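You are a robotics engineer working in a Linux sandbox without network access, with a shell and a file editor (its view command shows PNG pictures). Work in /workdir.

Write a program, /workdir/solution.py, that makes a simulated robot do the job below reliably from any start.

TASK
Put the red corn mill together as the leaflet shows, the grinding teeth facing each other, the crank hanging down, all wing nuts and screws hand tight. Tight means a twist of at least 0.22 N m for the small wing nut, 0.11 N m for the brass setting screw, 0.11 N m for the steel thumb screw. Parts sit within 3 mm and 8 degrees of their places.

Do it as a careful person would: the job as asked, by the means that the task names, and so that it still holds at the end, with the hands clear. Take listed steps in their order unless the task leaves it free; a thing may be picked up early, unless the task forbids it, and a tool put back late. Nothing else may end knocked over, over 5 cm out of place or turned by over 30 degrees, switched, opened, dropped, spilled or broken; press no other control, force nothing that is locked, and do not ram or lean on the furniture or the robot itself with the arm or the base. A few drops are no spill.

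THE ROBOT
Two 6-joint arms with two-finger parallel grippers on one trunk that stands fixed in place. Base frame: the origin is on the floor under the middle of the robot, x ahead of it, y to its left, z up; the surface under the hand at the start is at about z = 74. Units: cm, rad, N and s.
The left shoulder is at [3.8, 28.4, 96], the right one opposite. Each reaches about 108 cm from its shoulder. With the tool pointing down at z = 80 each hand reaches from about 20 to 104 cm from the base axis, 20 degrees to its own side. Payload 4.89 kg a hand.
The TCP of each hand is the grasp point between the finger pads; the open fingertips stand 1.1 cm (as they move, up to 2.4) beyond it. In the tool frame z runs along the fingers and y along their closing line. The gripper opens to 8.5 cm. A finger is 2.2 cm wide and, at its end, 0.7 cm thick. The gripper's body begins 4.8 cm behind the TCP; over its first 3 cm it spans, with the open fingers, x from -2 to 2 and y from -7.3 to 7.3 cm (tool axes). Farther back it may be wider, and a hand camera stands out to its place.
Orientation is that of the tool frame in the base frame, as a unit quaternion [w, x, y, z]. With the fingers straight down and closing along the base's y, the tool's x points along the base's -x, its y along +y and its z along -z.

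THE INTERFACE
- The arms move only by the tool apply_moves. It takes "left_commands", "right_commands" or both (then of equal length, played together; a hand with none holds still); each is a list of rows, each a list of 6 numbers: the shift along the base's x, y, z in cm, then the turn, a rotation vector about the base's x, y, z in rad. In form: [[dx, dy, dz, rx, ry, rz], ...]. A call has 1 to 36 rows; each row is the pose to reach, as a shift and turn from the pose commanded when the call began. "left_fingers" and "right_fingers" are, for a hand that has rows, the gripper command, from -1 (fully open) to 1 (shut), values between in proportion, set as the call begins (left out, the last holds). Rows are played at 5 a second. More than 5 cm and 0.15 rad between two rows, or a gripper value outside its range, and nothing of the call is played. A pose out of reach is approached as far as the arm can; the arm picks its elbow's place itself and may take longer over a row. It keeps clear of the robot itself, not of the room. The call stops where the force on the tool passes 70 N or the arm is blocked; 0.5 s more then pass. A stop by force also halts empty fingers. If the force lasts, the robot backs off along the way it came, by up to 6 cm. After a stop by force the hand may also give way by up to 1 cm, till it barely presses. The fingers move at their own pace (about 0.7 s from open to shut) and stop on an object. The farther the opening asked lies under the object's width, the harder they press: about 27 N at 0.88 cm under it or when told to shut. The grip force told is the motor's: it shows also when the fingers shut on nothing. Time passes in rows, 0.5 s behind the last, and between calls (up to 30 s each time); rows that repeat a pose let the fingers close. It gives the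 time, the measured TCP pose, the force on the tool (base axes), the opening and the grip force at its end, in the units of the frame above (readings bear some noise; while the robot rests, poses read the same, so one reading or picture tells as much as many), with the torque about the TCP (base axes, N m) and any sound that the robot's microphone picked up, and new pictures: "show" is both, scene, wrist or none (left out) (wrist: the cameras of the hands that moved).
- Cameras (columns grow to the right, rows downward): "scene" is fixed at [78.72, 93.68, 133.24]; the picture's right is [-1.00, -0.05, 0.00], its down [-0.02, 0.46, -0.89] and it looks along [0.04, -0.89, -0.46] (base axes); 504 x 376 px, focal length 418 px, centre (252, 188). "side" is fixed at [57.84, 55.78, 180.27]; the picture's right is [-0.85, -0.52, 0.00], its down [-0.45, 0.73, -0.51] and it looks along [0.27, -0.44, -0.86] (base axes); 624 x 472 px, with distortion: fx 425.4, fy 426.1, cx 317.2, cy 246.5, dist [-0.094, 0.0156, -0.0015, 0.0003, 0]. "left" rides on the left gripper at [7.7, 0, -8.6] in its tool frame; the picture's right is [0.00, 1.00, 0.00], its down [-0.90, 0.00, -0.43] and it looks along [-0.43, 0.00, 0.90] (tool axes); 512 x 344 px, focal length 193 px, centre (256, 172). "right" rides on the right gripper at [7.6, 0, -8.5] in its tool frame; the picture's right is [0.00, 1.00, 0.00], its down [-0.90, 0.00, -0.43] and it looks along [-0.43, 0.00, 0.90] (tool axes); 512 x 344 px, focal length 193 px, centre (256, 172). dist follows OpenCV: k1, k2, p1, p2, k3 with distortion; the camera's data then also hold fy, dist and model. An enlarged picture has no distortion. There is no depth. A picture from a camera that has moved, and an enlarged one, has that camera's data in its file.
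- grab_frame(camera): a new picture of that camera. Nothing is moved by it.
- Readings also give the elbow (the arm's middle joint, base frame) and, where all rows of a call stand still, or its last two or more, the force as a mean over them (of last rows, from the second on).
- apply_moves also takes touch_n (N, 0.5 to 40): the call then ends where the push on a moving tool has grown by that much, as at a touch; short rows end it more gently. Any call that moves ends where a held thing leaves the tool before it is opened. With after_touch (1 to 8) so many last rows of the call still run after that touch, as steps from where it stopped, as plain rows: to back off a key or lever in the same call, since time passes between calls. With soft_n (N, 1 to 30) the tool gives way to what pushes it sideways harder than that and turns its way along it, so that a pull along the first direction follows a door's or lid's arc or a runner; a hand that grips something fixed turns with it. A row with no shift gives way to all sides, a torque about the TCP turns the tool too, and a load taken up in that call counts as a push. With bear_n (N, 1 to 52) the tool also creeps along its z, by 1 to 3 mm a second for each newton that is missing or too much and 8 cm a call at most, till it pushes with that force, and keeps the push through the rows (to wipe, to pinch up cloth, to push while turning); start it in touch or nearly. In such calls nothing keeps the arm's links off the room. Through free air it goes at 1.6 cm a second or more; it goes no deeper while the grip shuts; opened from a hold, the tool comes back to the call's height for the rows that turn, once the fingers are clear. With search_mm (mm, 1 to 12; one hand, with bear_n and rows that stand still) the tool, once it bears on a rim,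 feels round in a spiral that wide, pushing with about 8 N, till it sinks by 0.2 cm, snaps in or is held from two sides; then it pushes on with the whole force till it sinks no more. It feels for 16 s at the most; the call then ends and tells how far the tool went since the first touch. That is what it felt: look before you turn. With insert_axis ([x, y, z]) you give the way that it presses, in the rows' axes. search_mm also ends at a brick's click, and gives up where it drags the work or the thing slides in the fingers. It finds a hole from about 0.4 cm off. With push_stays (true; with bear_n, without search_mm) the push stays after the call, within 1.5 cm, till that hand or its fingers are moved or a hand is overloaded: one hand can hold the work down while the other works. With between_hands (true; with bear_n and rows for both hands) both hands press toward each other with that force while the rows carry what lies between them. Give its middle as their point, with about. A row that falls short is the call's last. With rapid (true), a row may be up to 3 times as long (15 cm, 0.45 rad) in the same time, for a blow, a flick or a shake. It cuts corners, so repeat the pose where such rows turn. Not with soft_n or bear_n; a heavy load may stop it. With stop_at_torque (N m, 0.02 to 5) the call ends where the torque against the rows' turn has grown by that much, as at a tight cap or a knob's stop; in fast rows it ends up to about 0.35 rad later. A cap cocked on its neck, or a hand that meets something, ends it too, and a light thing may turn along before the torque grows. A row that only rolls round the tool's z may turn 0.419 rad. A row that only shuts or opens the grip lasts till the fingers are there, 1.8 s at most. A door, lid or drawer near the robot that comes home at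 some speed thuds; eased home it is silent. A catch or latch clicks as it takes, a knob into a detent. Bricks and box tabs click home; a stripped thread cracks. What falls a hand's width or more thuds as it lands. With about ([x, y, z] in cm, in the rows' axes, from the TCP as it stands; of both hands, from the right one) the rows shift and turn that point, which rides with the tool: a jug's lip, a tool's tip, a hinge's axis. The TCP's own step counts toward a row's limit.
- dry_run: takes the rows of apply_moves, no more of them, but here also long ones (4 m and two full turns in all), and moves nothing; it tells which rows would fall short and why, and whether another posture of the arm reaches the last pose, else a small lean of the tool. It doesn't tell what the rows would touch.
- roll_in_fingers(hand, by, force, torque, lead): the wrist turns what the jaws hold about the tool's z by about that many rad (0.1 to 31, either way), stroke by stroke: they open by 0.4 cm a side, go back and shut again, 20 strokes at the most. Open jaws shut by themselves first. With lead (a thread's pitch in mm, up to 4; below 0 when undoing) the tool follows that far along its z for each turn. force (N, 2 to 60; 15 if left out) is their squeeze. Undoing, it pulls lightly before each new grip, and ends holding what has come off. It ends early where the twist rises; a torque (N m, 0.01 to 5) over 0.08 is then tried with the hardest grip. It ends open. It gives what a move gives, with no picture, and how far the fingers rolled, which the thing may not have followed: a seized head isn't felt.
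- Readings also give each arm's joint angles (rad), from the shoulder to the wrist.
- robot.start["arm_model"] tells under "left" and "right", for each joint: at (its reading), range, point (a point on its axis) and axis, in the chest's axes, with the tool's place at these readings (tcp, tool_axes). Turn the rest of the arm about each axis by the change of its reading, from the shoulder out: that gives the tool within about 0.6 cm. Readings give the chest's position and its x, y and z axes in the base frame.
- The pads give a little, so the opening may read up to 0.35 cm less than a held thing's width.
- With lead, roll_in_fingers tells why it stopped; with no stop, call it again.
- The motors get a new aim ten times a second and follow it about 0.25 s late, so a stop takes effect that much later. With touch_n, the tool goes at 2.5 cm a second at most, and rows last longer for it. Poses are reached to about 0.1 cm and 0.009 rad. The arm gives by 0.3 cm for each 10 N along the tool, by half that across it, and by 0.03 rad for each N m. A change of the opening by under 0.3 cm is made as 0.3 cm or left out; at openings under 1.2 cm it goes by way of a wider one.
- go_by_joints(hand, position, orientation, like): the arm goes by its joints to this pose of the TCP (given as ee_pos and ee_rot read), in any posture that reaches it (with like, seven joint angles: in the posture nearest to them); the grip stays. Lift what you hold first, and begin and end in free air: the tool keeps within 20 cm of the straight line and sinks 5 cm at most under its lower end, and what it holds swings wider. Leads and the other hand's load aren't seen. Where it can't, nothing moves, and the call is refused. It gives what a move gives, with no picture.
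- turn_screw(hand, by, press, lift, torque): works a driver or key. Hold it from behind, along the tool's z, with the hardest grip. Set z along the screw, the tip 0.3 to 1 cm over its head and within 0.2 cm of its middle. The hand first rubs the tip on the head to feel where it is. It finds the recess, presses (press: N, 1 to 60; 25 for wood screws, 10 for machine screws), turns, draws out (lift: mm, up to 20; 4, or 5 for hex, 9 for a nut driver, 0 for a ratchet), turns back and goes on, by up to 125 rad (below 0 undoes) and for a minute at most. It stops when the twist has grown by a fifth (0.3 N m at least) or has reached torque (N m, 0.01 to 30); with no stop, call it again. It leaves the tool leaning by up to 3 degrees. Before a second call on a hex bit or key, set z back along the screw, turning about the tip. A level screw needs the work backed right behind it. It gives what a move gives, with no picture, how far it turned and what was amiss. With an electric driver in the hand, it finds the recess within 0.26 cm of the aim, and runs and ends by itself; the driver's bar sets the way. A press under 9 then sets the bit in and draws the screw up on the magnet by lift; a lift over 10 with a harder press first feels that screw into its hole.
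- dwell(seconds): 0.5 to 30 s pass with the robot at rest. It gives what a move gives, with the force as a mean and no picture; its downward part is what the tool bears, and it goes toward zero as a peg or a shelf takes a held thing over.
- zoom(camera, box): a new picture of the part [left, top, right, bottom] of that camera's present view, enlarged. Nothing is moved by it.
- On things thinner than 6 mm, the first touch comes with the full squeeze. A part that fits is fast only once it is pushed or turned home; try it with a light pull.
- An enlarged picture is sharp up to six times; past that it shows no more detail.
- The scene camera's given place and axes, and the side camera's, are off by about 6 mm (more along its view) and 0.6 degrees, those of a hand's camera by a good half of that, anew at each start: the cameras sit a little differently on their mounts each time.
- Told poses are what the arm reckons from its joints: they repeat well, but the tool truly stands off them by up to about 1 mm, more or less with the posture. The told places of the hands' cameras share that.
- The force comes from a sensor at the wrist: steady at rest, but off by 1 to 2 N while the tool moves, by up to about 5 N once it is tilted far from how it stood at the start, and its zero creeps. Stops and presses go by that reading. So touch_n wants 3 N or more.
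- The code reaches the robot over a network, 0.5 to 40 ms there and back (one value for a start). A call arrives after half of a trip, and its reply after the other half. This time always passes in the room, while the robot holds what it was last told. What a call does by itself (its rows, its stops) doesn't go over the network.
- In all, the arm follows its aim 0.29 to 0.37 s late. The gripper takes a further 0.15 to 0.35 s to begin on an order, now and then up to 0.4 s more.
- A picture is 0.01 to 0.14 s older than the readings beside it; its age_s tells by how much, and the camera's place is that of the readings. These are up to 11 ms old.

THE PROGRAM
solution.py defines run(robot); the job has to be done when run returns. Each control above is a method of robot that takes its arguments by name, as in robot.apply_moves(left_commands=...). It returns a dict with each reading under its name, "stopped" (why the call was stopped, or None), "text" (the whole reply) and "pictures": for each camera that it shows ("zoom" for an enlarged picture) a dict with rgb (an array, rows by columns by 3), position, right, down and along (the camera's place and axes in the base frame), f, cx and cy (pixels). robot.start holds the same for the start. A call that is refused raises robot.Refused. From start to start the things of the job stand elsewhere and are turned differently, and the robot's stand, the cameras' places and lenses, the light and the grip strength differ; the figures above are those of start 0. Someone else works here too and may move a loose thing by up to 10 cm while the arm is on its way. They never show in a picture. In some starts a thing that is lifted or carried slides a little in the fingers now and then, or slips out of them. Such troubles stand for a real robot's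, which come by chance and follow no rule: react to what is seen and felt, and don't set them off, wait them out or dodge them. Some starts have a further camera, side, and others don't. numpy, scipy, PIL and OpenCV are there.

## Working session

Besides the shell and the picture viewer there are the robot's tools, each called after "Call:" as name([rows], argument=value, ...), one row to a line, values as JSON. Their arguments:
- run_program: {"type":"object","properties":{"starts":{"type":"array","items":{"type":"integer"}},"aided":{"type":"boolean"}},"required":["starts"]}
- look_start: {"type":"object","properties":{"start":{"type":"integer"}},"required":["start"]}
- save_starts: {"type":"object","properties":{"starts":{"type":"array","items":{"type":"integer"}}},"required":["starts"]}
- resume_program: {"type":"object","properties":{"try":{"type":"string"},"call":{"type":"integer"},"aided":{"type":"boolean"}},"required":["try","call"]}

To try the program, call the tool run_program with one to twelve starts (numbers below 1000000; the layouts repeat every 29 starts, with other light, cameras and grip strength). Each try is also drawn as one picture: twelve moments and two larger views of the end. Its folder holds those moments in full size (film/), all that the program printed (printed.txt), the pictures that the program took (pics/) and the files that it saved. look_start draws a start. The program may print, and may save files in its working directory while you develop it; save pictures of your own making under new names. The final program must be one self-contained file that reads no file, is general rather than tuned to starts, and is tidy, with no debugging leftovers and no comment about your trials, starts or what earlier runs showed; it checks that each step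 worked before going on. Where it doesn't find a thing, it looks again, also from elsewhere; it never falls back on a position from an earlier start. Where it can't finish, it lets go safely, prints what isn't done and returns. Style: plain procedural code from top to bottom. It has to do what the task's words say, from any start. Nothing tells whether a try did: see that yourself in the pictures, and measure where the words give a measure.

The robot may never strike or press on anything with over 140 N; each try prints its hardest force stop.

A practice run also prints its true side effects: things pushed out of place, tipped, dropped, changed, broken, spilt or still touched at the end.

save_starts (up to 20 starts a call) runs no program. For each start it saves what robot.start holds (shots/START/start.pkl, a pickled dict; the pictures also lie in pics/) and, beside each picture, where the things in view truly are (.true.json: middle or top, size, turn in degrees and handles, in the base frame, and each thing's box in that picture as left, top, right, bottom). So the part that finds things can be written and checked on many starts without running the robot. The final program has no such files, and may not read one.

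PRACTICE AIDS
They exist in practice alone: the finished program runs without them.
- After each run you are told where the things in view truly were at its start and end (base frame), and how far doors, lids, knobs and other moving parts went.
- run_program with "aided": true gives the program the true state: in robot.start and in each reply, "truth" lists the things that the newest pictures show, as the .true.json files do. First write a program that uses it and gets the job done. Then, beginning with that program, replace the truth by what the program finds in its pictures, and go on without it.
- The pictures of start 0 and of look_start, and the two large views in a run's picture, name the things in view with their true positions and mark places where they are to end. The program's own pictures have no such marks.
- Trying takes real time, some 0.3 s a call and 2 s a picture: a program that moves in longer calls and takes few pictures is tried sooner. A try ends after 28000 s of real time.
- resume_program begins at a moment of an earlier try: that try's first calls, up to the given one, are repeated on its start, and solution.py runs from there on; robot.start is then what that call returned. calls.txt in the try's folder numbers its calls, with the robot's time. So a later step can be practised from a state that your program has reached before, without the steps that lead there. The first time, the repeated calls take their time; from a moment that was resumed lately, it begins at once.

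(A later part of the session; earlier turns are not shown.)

```bash
cd /workdir; ls; cat mk.sh; cat p.sh; wc -l src/*; ./p.sh 42_19 200 | tail -120
```

```text
__pycache__
b_old.py
body.pkl
body2.pkl
e1.py
ed.py
f1.py
f2.py
f3.py
f4.py
f5.py
f6.py
f7.py
f8.py
f9.py
good_v2.py
kin.py
lib0.py
mk.sh
mont.py
off.py
ol.py
p.sh
pics
runs
shapefit.py
shots
solution.py
src
src_v1
src_v2
src_v3
start0
t1.py
t2.py
t3.py
t4.py
t5.py
t6.py
t7.py
t8.py
v
x0.py
x1.py
x2.py
x3.py
x4.py
x5.py
xd.py
xz.py
#!/bin/bash
# mk.sh extras... : dev build;  mk.sh : final build
cd /workdir
if [ $# -gt 0 ]; then cat src/[a-x]_*.py src/y_dev.py "$@" > solution.py; else cat src/[a-x]_*.py > solution.py; fi
python3 -m py_compile solution.py
#!/bin/bash
# prints of a run without the mill's registrations: p.sh RUN[_startN] [width]
for d in /workdir/runs/$(printf %03d $((10#${1%%_*})))_$( [[ $1 == *_* ]] && echo start${1##*_} || echo '*'); do
echo "### $d"; grep -v "fit mill  moved" $( [ -f $d/log.txt ] && echo $d/log.txt || echo $d/printed.txt) | sed 's/| None | *$//; s/  */ /g' | cut -c1-${2:-200}
done
   95 src/a_math.py
  135 src/b_solid.py
  170 src/c_things.py
  112 src/c_w_parts.py
  277 src/d_arm.py
  206 src/e_see.py
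  300 src/f_find.py
  306 src/g_handle.py
  136 src/h_fit.py
   95 src/i_screw.py
   93 src/x_run.py
  158 src/y_dev.py
 2083 total
 #167 fit disc off seat [-0.05 4.77 -0.03] [ 0.008 0.001 -0. ] moved [-0.02 -0.08 0.05] 0.006 found [0.94 0.84 0.44] [40]
 #170 fit disc off seat [ 0.02 3.79 -0.01] [-0.002 0.001 -0. ] moved [-0.02 -0.09 0.04] 0.006 found [0.91 0.81 0.44] [42]
 #177 fit disc off seat [ 0.02 0.03 -0.1 ] [0.002 0.007 0.001] moved [-0. -0.02 -0.06] 0.008 found [0.91 0.77 0.37] [44]
== before thimble at call 177 t=341.5 cpu=173 rss=493
 #182 fit thimble at [73.47 -0.24 75.06] moved [ 0.13 -0.03 -0.04] 0.010 found [0.98 0.53] [45]
 #184 fit thimble at [73.46 -0.24 75.07] moved [-0.01 -0. 0.01] 0.002 found [0.97 0.95 0.53] [46]
 #186 fit thimble at [73.46 -0.24 75.1 ] moved [-0. -0. 0.03] 0.003 found [0.95 0.6 ] [47]
 #187 close left thimble w=2.0 of 2 tries 2 grip [-0.2 -0.3 2.8] [-2.59 -1.5 -0.34] z [ 0.13 0.22 -0.97]
 #193 fit thimble off seat [ 0.06 2.7 -0.08] [ 0.005 -0. 0.001] moved [-0.01 0.04 -0.02] 0.006 found [0.88 0.83 0.47] [49]
 #196 fit thimble off seat [-0.03 1.72 0.01] [-0.009 -0. -0.002] moved [-0.02 0. -0. ] 0.004 found [0.87 0.85 0.47] [51]
 #203 fit thimble off seat [-0.02 0.01 -0.09] [-0.008 -0.005 0.001] moved [ 0.01 0.04 -0.13] 0.015 found [0.82 0.89 0.54] [53]
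== before yoke at call 203 t=403.6 cpu=188 rss=493
 #207 fit yoke at [81.58 22.73 76.18] moved [ 0.23 0.13 -0.04] 0.016 found [0.78 0.43] [54]
 #209 fit yoke at [81.57 22.67 76.14] moved [-0.01 -0.07 -0.04] 0.013 found [0.78 0.87 0.49] [55]
 #211 fit yoke at [81.55 22.68 76.11] moved [-0.02 0.01 -0.04] 0.004 found [0.84 0.51] [56]
 #212 close left yoke w=1.4 of 1.41 tries 2 grip [-0.9 0.2 2.5] [0. 2.79 0. ] z [ 0.34 0.03 -0.94]
 #217 fit yoke off seat [-0.21 3.05 -0.05] [0.002 0.003 0.005] moved [-0.08 -0.02 0.04] 0.007 found [0.81 0.93 0.47] [58]
 #220 fit yoke off seat [-0.01 2.1 0. ] [0.002 0.002 0.004] moved [-0.09 -0.02 0.04] 0.006 found [0.82 0.92 0.48] [60]
 #232 fit yoke off seat [ 0.01 0.02 -0.06] [-0. 0.002 0.001] moved [ 0.01 0.02 -0.06] 0.002 found [0.86 0.87 0.47] [62]
== before first at call 232 t=455.8 cpu=196 rss=493
 #236 fit first wing nut at [90.65 36.83 75.1 ] moved [0.12 0.04 0. ] 0.048 found [0.88 0.5 ] [63]
 #238 fit first wing nut at [90.66 36.81 75.09] moved [ 0.01 -0.02 -0.02] 0.001 found [0.88 0.89 0.55] [64]
 #240 fit first wing nut at [90.66 36.82 75.11] moved [0. 0.01 0.02] 0.004 found [0.93 0.6 ] [65]
 #241 close left first wing nut w=0.44 of 0.45 tries 2 grip [0. 0. 3.6] [3.14 0. 0. ] z [-0. 0. -1.]
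 #247 fit first wing nut off seat [-0.05 2.09 0.06] [0.006 0.031 0.004] moved [-0.14 0.04 0.01] 0.031 found [0.85 0.75 0.46] [67]
 slid [-0.1 0. -0. ] [ 0.01 0. -0.03]
 #251 fit first wing nut off seat [0.06 2. 0.01] [ 0.001 0.002 -0.003] moved [-0.02 -0.02 -0. ] 0.002 found [0.87 0.66 0.42] [69]
 #254 fit first wing nut off seat [0. 1.17 0.02] [ 0.002 0.004 -0.003] moved [-0. -0. -0.01] 0.004 found [0.88 0.74 0.45] [71]
 #265 fit first wing nut off seat [0.01 0.63 0.01] [0.005 3.108 0.004] moved [-0.06 0.02 0.05] 0.028 found [0.97 0.93 0.54] [73]
 #326 firmly True by 0.35 over 0.08 w 0.48 phase 0.34
the first wing nut takes a twist of 0.57 N m
 #330 fit first wing nut off seat [-0.01 0.06 0. ] [-0.001 -0.315 0. ] moved [-0.01 0.06 0. ] 0.034 found [0.95 0.88 0.56] [75]
== before second at call 330 t=679.7 cpu=211 rss=493
 #335 fit second wing nut at [88.24 30.43 75.12] moved [0.06 0.06 0.01] 0.002 found [0.92 0.51] [76]
 #337 fit second wing nut at [88.27 30.41 75.1 ] moved [ 0.04 -0.01 -0.02] 0.001 found [0.91 0.86 0.49] [77]
 #339 fit second wing nut at [88.27 30.41 75.07] moved [-0.01 -0. -0.03] 0.003 found [0.93 0.55] [78]
 #340 close left second wing nut w=0.44 of 0.45 tries 2 grip [0. 0. 3.6] [3.14 0. 0. ] z [ 0. -0. -1.]
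 #345 fit second wing nut off seat [-0.02 2.17 0. ] [ 0.079 0.002 -0.004] moved [-0.06 0.03 -0.03] 0.005 found [0.87 0.78 0.49] [80]
 #348 fit second wing nut off seat [0.04 1.04 0.07] [ 0.081 0.003 -0.004] moved [-0.07 -0.01 -0.04] 0.005 found [0.87 0.73 0.49] [82]
 #359 fit second wing nut off seat [ 0.01 0.63 -0.01] [-0.003 -3.132 -0.007] moved [-0.01 -0.01 0.13] 0.076 found [0.88 0.89 0.52] [84]
 #421 firmly False by 0.37 over -0.06 w 0.48 phase 0.36
 #424 firmly True by 0.02 over 0.01 w 0.48 phase 0.39
the second wing nut takes a twist of 0.48 N m
 #428 fit second wing nut off seat [0. 0.06 0.01] [-0.002 -0.371 -0. ] moved [0. 0.06 0.01] 0.009 found [0.91 0.91 0.58] [86]
 #431 fit first wing nut off seat [0.02 0.04 0.02] [ 0.008 -0.318 0.004] moved [ 0.03 -0.02 0.02] 0.011 found [0.95 0.87 0.49] [88]
 #443 firmly True by 0.22 over 0.02 w 0.48 phase 0.54
the first wing nut takes a twist of 0.49 N m
== before setting at call 445 t=949.7 cpu=228 rss=493
 #450 fit setting screw at [91.5 24.02 75.36] moved [ 0.03 -0.08 0.08] 0.010 found [0.81 0.53] [89]
 #453 fit setting screw at [91.54 24.11 75.3 ] moved [ 0.05 0.09 -0.05] 0.007 found [0.77 0.85 0.55] [90]
 #455 fit setting screw at [91.55 24.11 75.31] moved [ 0.01 -0. 0.01] 0.002 found [0.79 0.61] [91]
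 #456 close left setting screw w=0.56 of 0.56 tries 2 grip [0. 0. 5.] [3.14 0. 0. ] z [-0.02 -0. -1. ]
 #463 fit setting screw off seat [ 0.09 3.09 -0.13] [0.037 0.417 0.015] moved [-0.01 -0.03 -0.01] 0.022 found [0.89 0.66 0.47] [93]
 #466 fit setting screw off seat [-0.07 2.09 0.02] [0.038 0.418 0.014] moved [-0.04 -0.07 0. ] 0.024 found [0.84 0.68 0.45] [95]
 #469 t=1018 l p [85.48 9.87 90.43] F [9.3, 2.8, 7.8] T [-0.53, -0.02, -1.43] w 0.56 42.8 | the left tool went since the first touch: [0.08, 0.09, -0.08] stops so far: 1, the hardest at 70 N stopped i
 #478 fit setting screw off seat [ 0.02 0.69 -0.11] [ 0.006 -2.748 -0.021] moved [0.01 0.02 0.03] 0.007 found [0.8 0.79 0.48] [97]
 #539 firmly False by 0.38 over -0.03 w 0.56 phase -0.15
 #543 firmly True by 0.02 over 0.48 w 0.6 phase -0.13
the setting screw takes a twist of 0.72 N m
 #547 fit setting screw off seat [-0.01 -0.03 -0.06] [ 0.007 0.159 -0.003] moved [-0.02 -0.05 0. ] 0.017 found [0.76 0.8 0.48] [99]
== before collar at call 547 t=1212.3 cpu=238 rss=493
 #553 fit collar at [76.2 -8.36 75.11] moved [-0.04 -0.03 0.02] 0.006 found [0.97 0.55] [100]
 #555 fit collar at [76.19 -8.23 75.07] moved [-0.01 0.13 -0.04] 0.031 found [0.92 0.88 0.53] [101]
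 #557 fit collar at [76.15 -8.23 75.1 ] moved [-0.04 0. 0.03] 0.007 found [0.87 0.52] [102]
 #558 close right collar w=2.8 of 2.78 tries 2 grip [-0.6 0. 2.7] [ 0. 2.62 -0. ] z [ 0.51 -0.01 -0.86]
 #563 fit collar off seat [-0.07 -5.4 -0.07] [0. 1.049 0.003] moved [-0.02 -0.16 0. ] 0.007 found [0.87 0.89 0.48] [104]
 slid [-0.1 -0. -0.1] [ 0. 0. -0.]
 #567 fit collar off seat [-0.1 -5.25 -0.06] [-0.007 1.572 -0.007] moved [-0. 0.02 -0.03] 0.003 found [0.81 0.87 0.45] [106]
 #570 fit collar off seat [ 0. -4.18 -0.07] [0.001 1.573 0.001] moved [ 0. 0.02 -0.04] 0.004 found [0.83 0.88 0.45] [108]
 #577 fit collar off seat [-0.03 -0.06 -0.07] [-0.007 1.547 -0.009] moved [-0.05 -0.05 -0.13] 0.030 found [0.97 0.94 0.59] [110]
== before crank at call 577 t=1275.9 cpu=246 rss=493
 #581 fit crank at [ 76.56 -21.43 75.47] moved [-0.05 0.15 0.02] 0.010 found [0.91 0.49] [111]
 #584 fit crank at [ 76.58 -21.44 75.47] moved [ 0.02 -0.01 0.01] 0.002 found [0.9 0.91 0.52] [112]
 #586 fit crank at [ 76.58 -21.44 75.49] moved [ 0.01 -0. 0.01] 0.003 found [0.9 0.54] [113]
 #587 close right crank w=0.8 of 0.8 tries 2 grip [-1.5 0. -4.1] [0. 2.09 0. ] z [-0.45 -0.21 -0.87]
 #592 fit crank off seat [-0.06 -4.43 0.2 ] [-0.004 -0.003 0.004] moved [-0.04 0. 0.19] 0.003 found [0.8 0.67 0.45] [115]
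 slid [-0.1 -0. -0.1] [ 0. -0. -0.]
 #596 fit crank off seat [-0.03 -4.42 -0.07] [ 0.002 0.007 -0.005] moved [ 0.04 -0.05 -0.06] 0.014 found [0.75 0.85 0.43] [117]
 #599 fit crank off seat [-0.03 -3.32 0.01] [-0. -0.009 -0.001] moved [ 0.03 -0.01 -0.06] 0.007 found [0.79 0.84 0.46] [119]
 #606 fit crank off seat [-0.01 0. -0.08] [ 0.04 -0.017 -0. ] moved [-0.01 -0.16 -0.01] 0.041 found [0.76 0.86 0.47] [121]
== before thumb at call 606 t=1332.0 cpu=256 rss=493
 #610 fit thumb screw at [ 70.39 -14.39 75.34] moved [-0.14 0.19 0.07] 0.011 found [0.88 0.54] [122]
 #613 fit thumb screw at [ 70.44 -14.49 75.28] moved [ 0.05 -0.1 -0.06] 0.002 found [0.8 0.89 0.55] [123]
 #615 fit thumb screw at [ 70.44 -14.5 75.3 ] moved [-0. -0.02 0.02] 0.003 found [0.93 0.59] [124]
 #616 close right thumb screw w=0.56 of 0.56 tries 2 grip [0. 0. 5.] [3.14 0. 0. ] z [-0. -0. -1.]
 #621 fit thumb screw off seat [-0.16 -0.24 3. ] [ 0.052 -0.007 -0.793] moved [0.06 0.01 0.08] 0.013 found [0.84 0.59 0.48] [126]
 #624 fit thumb screw off seat [-0.13 0. 2.07] [ 0.058 0.006 -0.798] moved [0.02 0.06 0.06] 0.015 found [0.78 0.5 0.46] [128]
 #635 fit thumb screw off seat [-0.03 -0.06 0.54] [-0.001 -0.057 2.35 ] moved [-0.05 -0.04 0.09] 0.011 found [0.87 0.86 0.5 ] [130]
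 #693 firmly True by 0.29 over 0.16 w 0.56 phase -0.00
the thumb screw takes a twist of 0.41 N m
 #697 fit thumb screw off seat [-0.07 -0.02 0.01] [-0.007 -0.062 2.31 ] moved [-0.05 0. 0.09] 0.029 found [0.87 0.76 0.52] [132]
== before guard at call 697 t=1544.4 cpu=268 rss=493
 #701 fit guard at [70.55 3.38 77.06] moved [ 0.01 -0.04 0.21] 0.032 found [0.88 0.48] [133]
 #704 fit guard at [70.53 3.36 77.08] moved [-0.02 -0.02 0.03] 0.001 found [0.9 0.77 0.45] [134]
 #706 fit guard at [70.54 3.39 77.13] moved [0.01 0.03 0.04] 0.010 found [0.76 0.45] [135]
 #707 close left guard w=1.2 of 1.05 tries 2 grip [0. 3.2 3.7] [ 2.03 2.03 -0.36] z [ 0. -0.39 -0.92]
 #712 fit guard off seat [-0.12 0.07 3.33] [0.017 0.008 0.014] moved [-0.03 -0.01 0.11] 0.026 found [0.82 0.74 0.4 ] [137]
 slid [-0.2 -0. -0.1] [ 0. 0.03 -0. ]
 #716 fit guard off seat [-0.02 0.09 3.2 ] [-0.008 0. 0.015] moved [ 0.01 -0. -0. ] 0.001 found [0.8 0.74 0.42] [139]
 #719 fit guard off seat [-0.05 -0.01 2.37] [-0.001 -0.007 -0.001] moved [ 0. -0.01 -0. ] 0.001 found [0.83 0.75 0.42] [141]
 #726 fit guard off seat [ 0.04 -0.04 0.05] [-0.042 0.008 -0.002] moved [-0.02 0.02 0.01] 0.045 found [0.79 0.76 0.42] [143]
== before hopper at call 726 t=1598.8 cpu=280 rss=493
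 #730 fit hopper at [ 70.64 -46.3 74.21] moved [-0.2 0. -0.11] 0.015 found [0.72 0.4 ] [144]
 #733 fit hopper at [ 70.78 -46.2 74.21] moved [0.15 0.1 0. ] 0.018 found [0.7 0.51 0.29] [145]
 #735 fit hopper at [ 70.78 -46.2 74.25] moved [-0.01 0. 0.04] 0.033 found [0.79 0.39] [146]
 #736 close right hopper w=0.36 of 0.35 tries 2 grip [-3. 5.2 11.7] [3.03 0.81 0. ] z [ 0.01 0.01 -1. ]
 #741 fit hopper off seat [-0.15 -0.18 3.19] [-0.022 0.016 1.568] moved [-0.15 -0.05 -0.07] 0.023 found [0.71 0.8 0.34] [148]
 slid [ 0.3 -0.1 0. ] [ 0.01 -0.02 -0. ]
 #745 fit hopper off seat [-0.03 -0.13 3.28] [0.001 0.002 1.568] moved [-0.02 0.01 -0.01] 0.001 found [0.66 0.8 0.31] [150]
 #748 fit hopper off seat [0.03 0.05 2.32] [-0.006 -0.002 1.576] moved [-0.04 0.01 -0. ] 0.002 found [0.72 0.83 0.3 ] [152]
 #755 fit hopper off seat [-0.03 0.03 0.12] [-0.004 -0.002 1.596] moved [ 0.03 -0. 0.04] 0.028 found [0.8 0.83 0.34] [154]
== before cover at call 755 t=1655.9 cpu=291 rss=493
 #759 fit cover at [ 94.52 -28.92 74.13] moved [-0.07 0.1 0.03] 0.011 found [0.85 0.41] [155]
 #762 fit cover at [ 94.48 -28.95 74.12] moved [-0.04 -0.03 -0.01] 0.048 found [0.8 0.88 0.42] [156]
 #764 fit cover at [ 94.49 -28.96 74.1 ] moved [ 0.01 -0.01 -0.02] 0.017 found [0.87 0.45] [157]
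 #765 close right cover w=2.6 of 2.5 tries 2 grip [-0.7 -1.2 4.5] [-1.29 2.24 0.41] z [ 0.3 0.48 -0.82]
 #771 fit cover off seat [-0.09 -0.03 2.6 ] [ 0.004 -0.009 -1.546] moved [-0.05 -0. -0.05] 0.003 found [0.75 0.92 0.38] [159]
 #774 fit cover off seat [-0.13 0.11 1.66] [ 0.004 0.002 -1.548] moved [-0.05 -0. -0.06] 0.005 found [0.85 0.92 0.38] [161]
 #781 fit cover off seat [-0.01 0.04 -0.02] [-0. 0.004 -1.517] moved [-0.01 -0.02 -0.04] 0.030 found [0.8 0.82 0.31] [163]
the mill is put together
```

```bash
cd /workdir; cat src/h_fit.py src/i_screw.py src/x_run.py; grep -n "^ #469" runs/042_start19/log.txt runs/042_start19/printed.txt 2>/dev/null | cut -c1-700; sed -n 464,482p runs/042_start19/calls.txt | cut -c1-400
```

```text
# ---------------------------------------------------------------- putting parts on

def watch(hand, name, later):
    """Takes the free hand to where its camera looks at a part's seat, clear of the other hand's later poses."""
    side = -SIDE[hand]
    point = seat_of(name)[:3, 3] + 2 * side * Y
    directions = vec((0.15, 0.35, -1), (0.4, 0.45, -1), (0.7, 0.6, -1), (0.3, 0.9, -1), (0.4, 1, -0.6), (0.2, 1, -0.3))
    go_to_any(hand, (T for direction in directions * (1, side, 1) for away in (25, 29)
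                     for T in view_poses(hand, point, direction, away, [side * Y, -X, X, Z])), later)


def registered(hand, name):
    """A picture of a part at the mill, with the camera's pose corrected by how the part's carrier shows in it."""
    carrier, seat = CARRIERS.get(name, "mill"), seat_of(name)
    body = points_of(carrier)
    gaps = np.linalg.norm(body - seat[:3, 3], axis=1)
    picture = snapshot(hand, np.r_[points_of(name), body[gaps < gaps.min() + 3.5]])
    seen = measure(carrier, where[carrier], [picture], [0.06] * 3 + [0.001] * 3, seat)[0]
    picture["told"] = where[carrier] @ inv(seen) @ picture["told"]
    return picture


def both_views(name):
    hand = PARTS[name]["hand"]
    return [registered(other(hand), name), registered(hand, name)]


def look_again(name):
    """Measures a part that has been let go at the mill. Gives how far its hand truly stands off its told place."""
    hand, pictures = PARTS[name]["hand"], both_views(name)
    spread = (0.15, 0.15, 0.15, *(0.03 + 0.04 * np.abs(PARTS[name]["axis"])))
    T, found, _ = measure(name, where[name], pictures, spread)
    if max(found) < 0.45:
        raise Setback(f"the {name} does not show on the mill")
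    where[name] = T
    return (pictures[1]["told"] @ inv(hands[hand]["mount"]) - tool(hand))[:3, 3]


def easiest_way_in(name):
    """The tool's pose on the seated part that is easiest with the present grip, and a pose behind it."""
    part, out = PARTS[name], way_out(name)
    hand, around = part["hand"], surroundings(part["hand"], alone=True)
    options = []
    for rank, turn in enumerate(part["turns"]):
        home = seat_of(name) @ turn @ inv(hands[hand]["grip"])
        score = min(comfort(hand, moved(home, out * way), width(hand), around)
                    for way in (max(part["depth"], 0) + 0.2, part["standoff"] + 1))
        options.append((min(score, 4.2 if name in ROUND else 2) - 0.001 * rank, home))
    score, home = max(options, key=lambda option: option[0])
    if score < -1:
        raise Setback(f"there is no room to put on the {name} as it is held")
    return [home, back(home, 6)]


def line_up(name):
    """Brings the held part before its seat. Gives the tool's pose with the part seated."""
    hand, standoff, out = PARTS[name]["hand"], PARTS[name]["standoff"], way_out(name)
    for _ in range(4):
        poses = best_stroke(name, inv(hands[hand]["grip"])) if name in THREADS else easiest_way_in(name)
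        seat = poses[0] @ hands[hand]["grip"]
        travel(hand, moved(poses[0], out * (standoff + 1)))
        watch(other(hand), name, poses)
        for doubt in (0.35, 0.15):
            if not see_grip(hand, both_views(name), doubt):
                break
            home = (pose((seat - where[name])[:3, 3]) if name in THREADS else seat @ inv(where[name])) @ hands[hand]["goal"]
            go(hand, moved(home, out * standoff), speed=1)
        else:
            return home
    raise Setback(f"the {name} keeps sliding in the fingers")


def feel_way_in(hand, out):
    """Lets a held part that has met a rim feel round in a small spiral till it sinks in."""
    play(hand, [hands[hand]["goal"]] * 2, bear_n=8, search_mm=4, insert_axis=(-out).tolist())
    hands[hand]["goal"] = tool(hand)


def push_to(hand, home, out, depth, force=10, short=0.25):
    """Pushes along the way in, down to a depth before home (below zero: beyond it) or till something resists.

    It may end short by so much."""
    def stuck():
        return (tool(hand) - home)[:3, 3] @ out > max(depth, 0) + short

    glide(hand, [moved(home, out * depth)], speed=force / 30, touch_n=force)
    if stuck() and hands[hand]["load"]:
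        feel_way_in(hand, out)
    if stuck():
        raise Setback(f"the {hand} hand meets resistance too early")


def set_on(name):
    """Takes the held part as far toward its seat as its grip allows, and lets go of it."""
    part, out = PARTS[name], way_out(name)
    hand, home = part["hand"], line_up(name)
    if name in THREADS:
        start_thread(name, home)
    elif name == "auger":
        push_to(hand, home, out, 12, 15)
        see_grip(hand, both_views(name), 0.15)
        push_to(hand, nearest_seat(name) @ inv(where[name]) @ hands[hand]["goal"], out, part["depth"], 15)
    else:
        push_to(hand, home, out, part["depth"])
    let_go(hand, width(hand) + part["slack"], 3 if name == "yoke" or name in THREADS else 5)


def push_auger_home():
    """A new grip on the auger's square takes it the rest of the way."""
    hand, out = PARTS["auger"]["hand"], way_out("auger")
    look_again("auger")
    grip = leaning((0, 1.85, 0), 0.9, X, (-35,), (Y,), 1.6)[0]
    home, before = seat_of("auger") @ grip[0], off_seat("auger")[0]
    grip = inv(nearest_seat("auger")) @ home, grip[1]
    set_fingers(hand, 3.2)
    travel(hand, back(where["auger"] @ grip[0], 4))
    go(hand, where["auger"] @ grip[0], speed=0.5, touch_n=8)
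    close_on(hand, "auger", grip, 0)
    home = moved(home, np.cross(out, np.cross((where["auger"] - seat_of("auger"))[:3, 3], out)))
    go(hand, moved(home, out * before), speed=0.5)
    push_to(hand, home, out, -0.5, 15)
    let_go(hand, 3)


def push_yoke_home():
    """There is no room for a finger behind a seated yoke, so the back of a finger pushes it the last bit."""
    hand, out = PARTS["yoke"]["hand"], way_out("yoke")
    press = seat_of("yoke") @ leaning((0, 2.12, 0), 0.3, Y, (-20,), (-X,), 0)[0][0]
    set_fingers(hand, 0)
    travel(hand, back(moved(press, out * 1.8), 3))
    go(hand, moved(press, out * 1.8), speed=1)
    push_to(hand, press, out, -0.4)
    go(hand, moved(press, out), back(moved(press, out), 5), speed=1)
    where["yoke"] = nearest_seat("yoke")


# ---------------------------------------------------------------- nuts and screws

def twist(hand):
    """The torque with which the tool turns about its z."""
    return -float(vec(*readings[hand + "_torque"]) @ tool(hand)[:3, 2])


def screwed(grip, by, advance=0.0):
    """How the tool moves, in its own frame, to turn a screw in that it holds in some grip."""
    return inv(grip) @ pose((0, 0, -advance), (0, 0, -by)) @ grip


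def roll(hand, grip, by, step, pitch=0.0, **options):
    """Turns the tool about a screw's axis in rows of about that step, and follows the thread."""
    angles = np.linspace(0, by, int(np.ceil(abs(by) / step - 1e-6)) + 1)[1:]
    return play(hand, [hands[hand]["goal"] @ screwed(grip, a, pitch * a / (2 * np.pi)) for a in angles], **options)


def best_stroke(name, grip):
    """The tool's poses through the easiest stroke of half a turn and a bit more, on a seated screw.

    Where the wrist and the elbow would be nearly straight, the stroke's axis dips a little."""
    hand, seat = PARTS[name]["hand"], seat_of(name)
    around, options = surroundings(hand, [name], alone=True), []
    for dip in (0, 0.03, 0.045, 0.06, 0.08):
        for first in turns(Z, 16):
            start = aim(seat[:3, 3], seat[:3, 2] + dip * Z, X) @ first @ grip
            sweep = [back(start @ screwed(grip, a), way) for way in (0, 4) for a in np.linspace(0, np.pi + 0.5, 9)]
            score = least_comfort(hand, [(T, THREADS[name][2]) for T in sweep], around)
            if score > 0 and np.abs(np.diff([reach(hand, T)[5] for T in sweep[:9]])).max() < 1:
                options.append((score + 0.2 * start[0, 0] - 6 * dip, sweep[::2]))
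    if not options:
        raise Setback(f"there is no room to turn the {name}")
    return max(options, key=lambda option: option[0])[1]


def start_thread(name, home):
    """Sets a held screw on its thread and gives it half a turn; a light pull tells whether it has caught."""
    hand, out = PARTS[name]["hand"], way_out(name)
    push_to(hand, home, out, 0.3, 5, 0.75)
    if hands[hand]["tries"] < 2:
        feel_way_in(hand, out)
    roll(hand, inv(hands[hand]["grip"]), np.pi, 0.13, THREADS[name][0] + 0.16, stop_at_torque=0.3)
    turned = tool(hand)
    glide(hand, [moved(turned, 0.5 * out)], speed=0.2, touch_n=5)
    if distance(tool(hand), turned) > 0.35:
        raise Setback(f"the {name} has not caught its thread")
    glide(hand, [turned], speed=0.3)


def turn_firmly(hand, grip, enough):
    """Turns on in small steps. Tells whether the twist gets to be enough, or so much that it prises the fingers."""
    shut = width(hand)
    for _ in range(13):
        play(hand, [hands[hand]["goal"] @ screwed(grip, 0.03)] * 2)
        if twist(hand) > enough or width(hand) > shut + 0.15:
            return True
    return False


def tighten(name, snug=False):
    """Turns a winged nut or screw by half turns till it is snug, and then on to about twice the tight twist."""
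    hand, (pitch, tight, opening) = PARTS[name]["hand"], THREADS[name]
    grip, thickness = PARTS[name]["grips"][0]
    sweep = best_stroke(name, grip)
    watch(other(hand), name, sweep)
    sag = look_again(name)
    start = moved(sweep[0], way_out(name) * off_seat(name)[0] - sag)
    wings = start[:3, :2].T @ where[name][:3, 0]
    done = max(0, (np.arctan2(wings[1], wings[0]) + 0.15) % np.pi - 0.15)
    set_fingers(hand, opening)
    travel(hand, back(start @ screwed(grip, done), 3))
    go(hand, start @ screwed(grip, done), speed=0.5, touch_n=8)
    for _ in range(24):
        if done > np.pi - 0.02:
            roll(hand, grip, -np.pi, np.pi / 8)
            done -= np.pi
        idle, before = twist(hand), hands[hand]["goal"]
        set_fingers(hand, 0)
        if abs(width(hand) - thickness) > 0.3:
            raise Setback(f"the fingers miss the wings of the {name}")
        resisted = (turn_firmly(hand, grip, idle + 2.2 * tight) if snug
                    else roll(hand, grip, np.pi - done, 0.13, pitch, stop_at_torque=0.4 * tight + 0.06))
        loaded = twist(hand)
        set_fingers(hand, opening)
        felt, done = loaded - twist(hand), done + angle(before, hands[hand]["goal"])
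        if snug and resisted and felt > 1.5 * tight:
            where[name] = aim(seat_of(name)[:3, 3], way_out(name), tool(hand)[:3, 0])
            go(hand, back(tool(hand), 4), speed=1.5)
            print(f"the {name} takes a twist of {felt:.2f} N m")
            return
        snug = bool(resisted) or (snug and felt > 0.5 * tight)
    raise Setback(f"the {name} does not get tight")


# ---------------------------------------------------------------- the job

def is_set_on(name):
    """Whether a part rests on the mill at least as far in as it is taken in its first grip."""
    before, beside, askew = off_seat(name)
    far = 0.95 if name in THREADS else {"auger": 8.5, "yoke": 1.25}.get(name, 0.27)
    return -0.3 < before < far and beside < 0.27 + 0.06 * before and askew < (0.8 if name == "auger" else 0.15)


def find_again(name):
    """Looks for a part that is not as it should be: first where it was last, unless that was in mid-air."""
    resting = name in where and (near_its_seat(name) or points_of(name)[:, 2].min() < link["table"] + 6)
    find(name, [where[name]] if resting else [])


def assemble(name, again):
    """Takes a part from wherever it is to its seat, and checks that it is there."""
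    if again and not holder():
        find_again(name)
    if holder() or not is_set_on(name):
        bring_into_grip(name)
        set_on(name)
    if name in THREADS:
        tighten(name)
    elif name == "auger":
        push_auger_home()
    elif name == "yoke":
        push_yoke_home()
    look_again(name)
    before, beside, askew = off_seat(name)
    if (abs(before) if name in THREADS else np.hypot(before, beside)) > 0.27 or askew > 0.13:
        raise Setback(f"the {name} is not home")
    if name == "second wing nut":  # it draws the yoke straight, which eases the first one
        tighten("first wing nut", snug=True)
    where["backdrop"] = where["mill"]


def recover():
    """After a setback: gets empty hands clear, and takes a load off the mill."""
    call("dwell", seconds=1.5)
    for hand, state in hands.items():
        state["goal"] = tool(hand)
        if width(hand) < 0.12:
            state["load"] = None
        if not state["load"] and clearance(hand, joints(hand), width(hand), surroundings(hand)) < 1:
            if readings[hand + "_finger_force"] > 5 and width(hand) > 0.12:
                set_fingers(hand, opening_for(width(hand)))
            glide(hand, [back(tool(hand), 7)], speed=1, touch_n=15)
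    hand = holder()
    if hand:
        hands[hand]["tries"] -= 1
        if on_its_way(hands[hand]["load"]):
            withdraw(hand)


def persist(step, tries):
    """Does a step till it works, recovering after each setback. Tells whether it has worked."""
    for attempt in range(tries):
        try:
            if attempt:
                recover()
            step(attempt > 0)
            return True
        except Setback as trouble:
            print(f"setback: {trouble}")
    return False


def clear_away(_):
    if holder():
        put_down(holder())
    for hand in hands:
        park(hand)


def connect(robot):
    link.update(robot=robot, table=74.0, tried=[])
    readings.update(robot.start)
    for hand in SIDE:
        mount = inv(tool(hand)) @ told_pose(robot.start["pictures"][hand])
        hands[hand] = {"goal": tool(hand), "mount": mount, "lens": shift(), "load": None}


def run(robot):
    connect(robot)
    left_to_do = list(SEATS)
    if persist(lambda _: survey(), 2):
        while left_to_do and persist(lambda again: assemble(left_to_do[0], again), 10):
            left_to_do.pop(0)
    if left_to_do:
        persist(lambda _: recover(), 1)
    persist(clear_away, 3)
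    print("not put on: " + ", ".join(left_to_do) if left_to_do else "the mill is put together")
464 1002.7 s apply_moves
465 1002.7 s zoom
466 1002.9 s zoom
467 1004.7 s apply_moves
468 1007.1 s apply_moves
469 1018.4 s apply_moves
470 1024.1 s apply_moves
471 1025.6 s apply_moves
472 1026.9 s apply_moves
473 1028.2 s apply_moves
474 1029.4 s apply_moves
475 1030.9 s apply_moves
476 1034.7 s apply_moves
477 1034.7 s zoom
478 1034.9 s zoom
479 1036.8 s apply_moves
480 1041.8 s apply_moves
481 1046.5 s apply_moves
482 1049.0 s apply_moves
```

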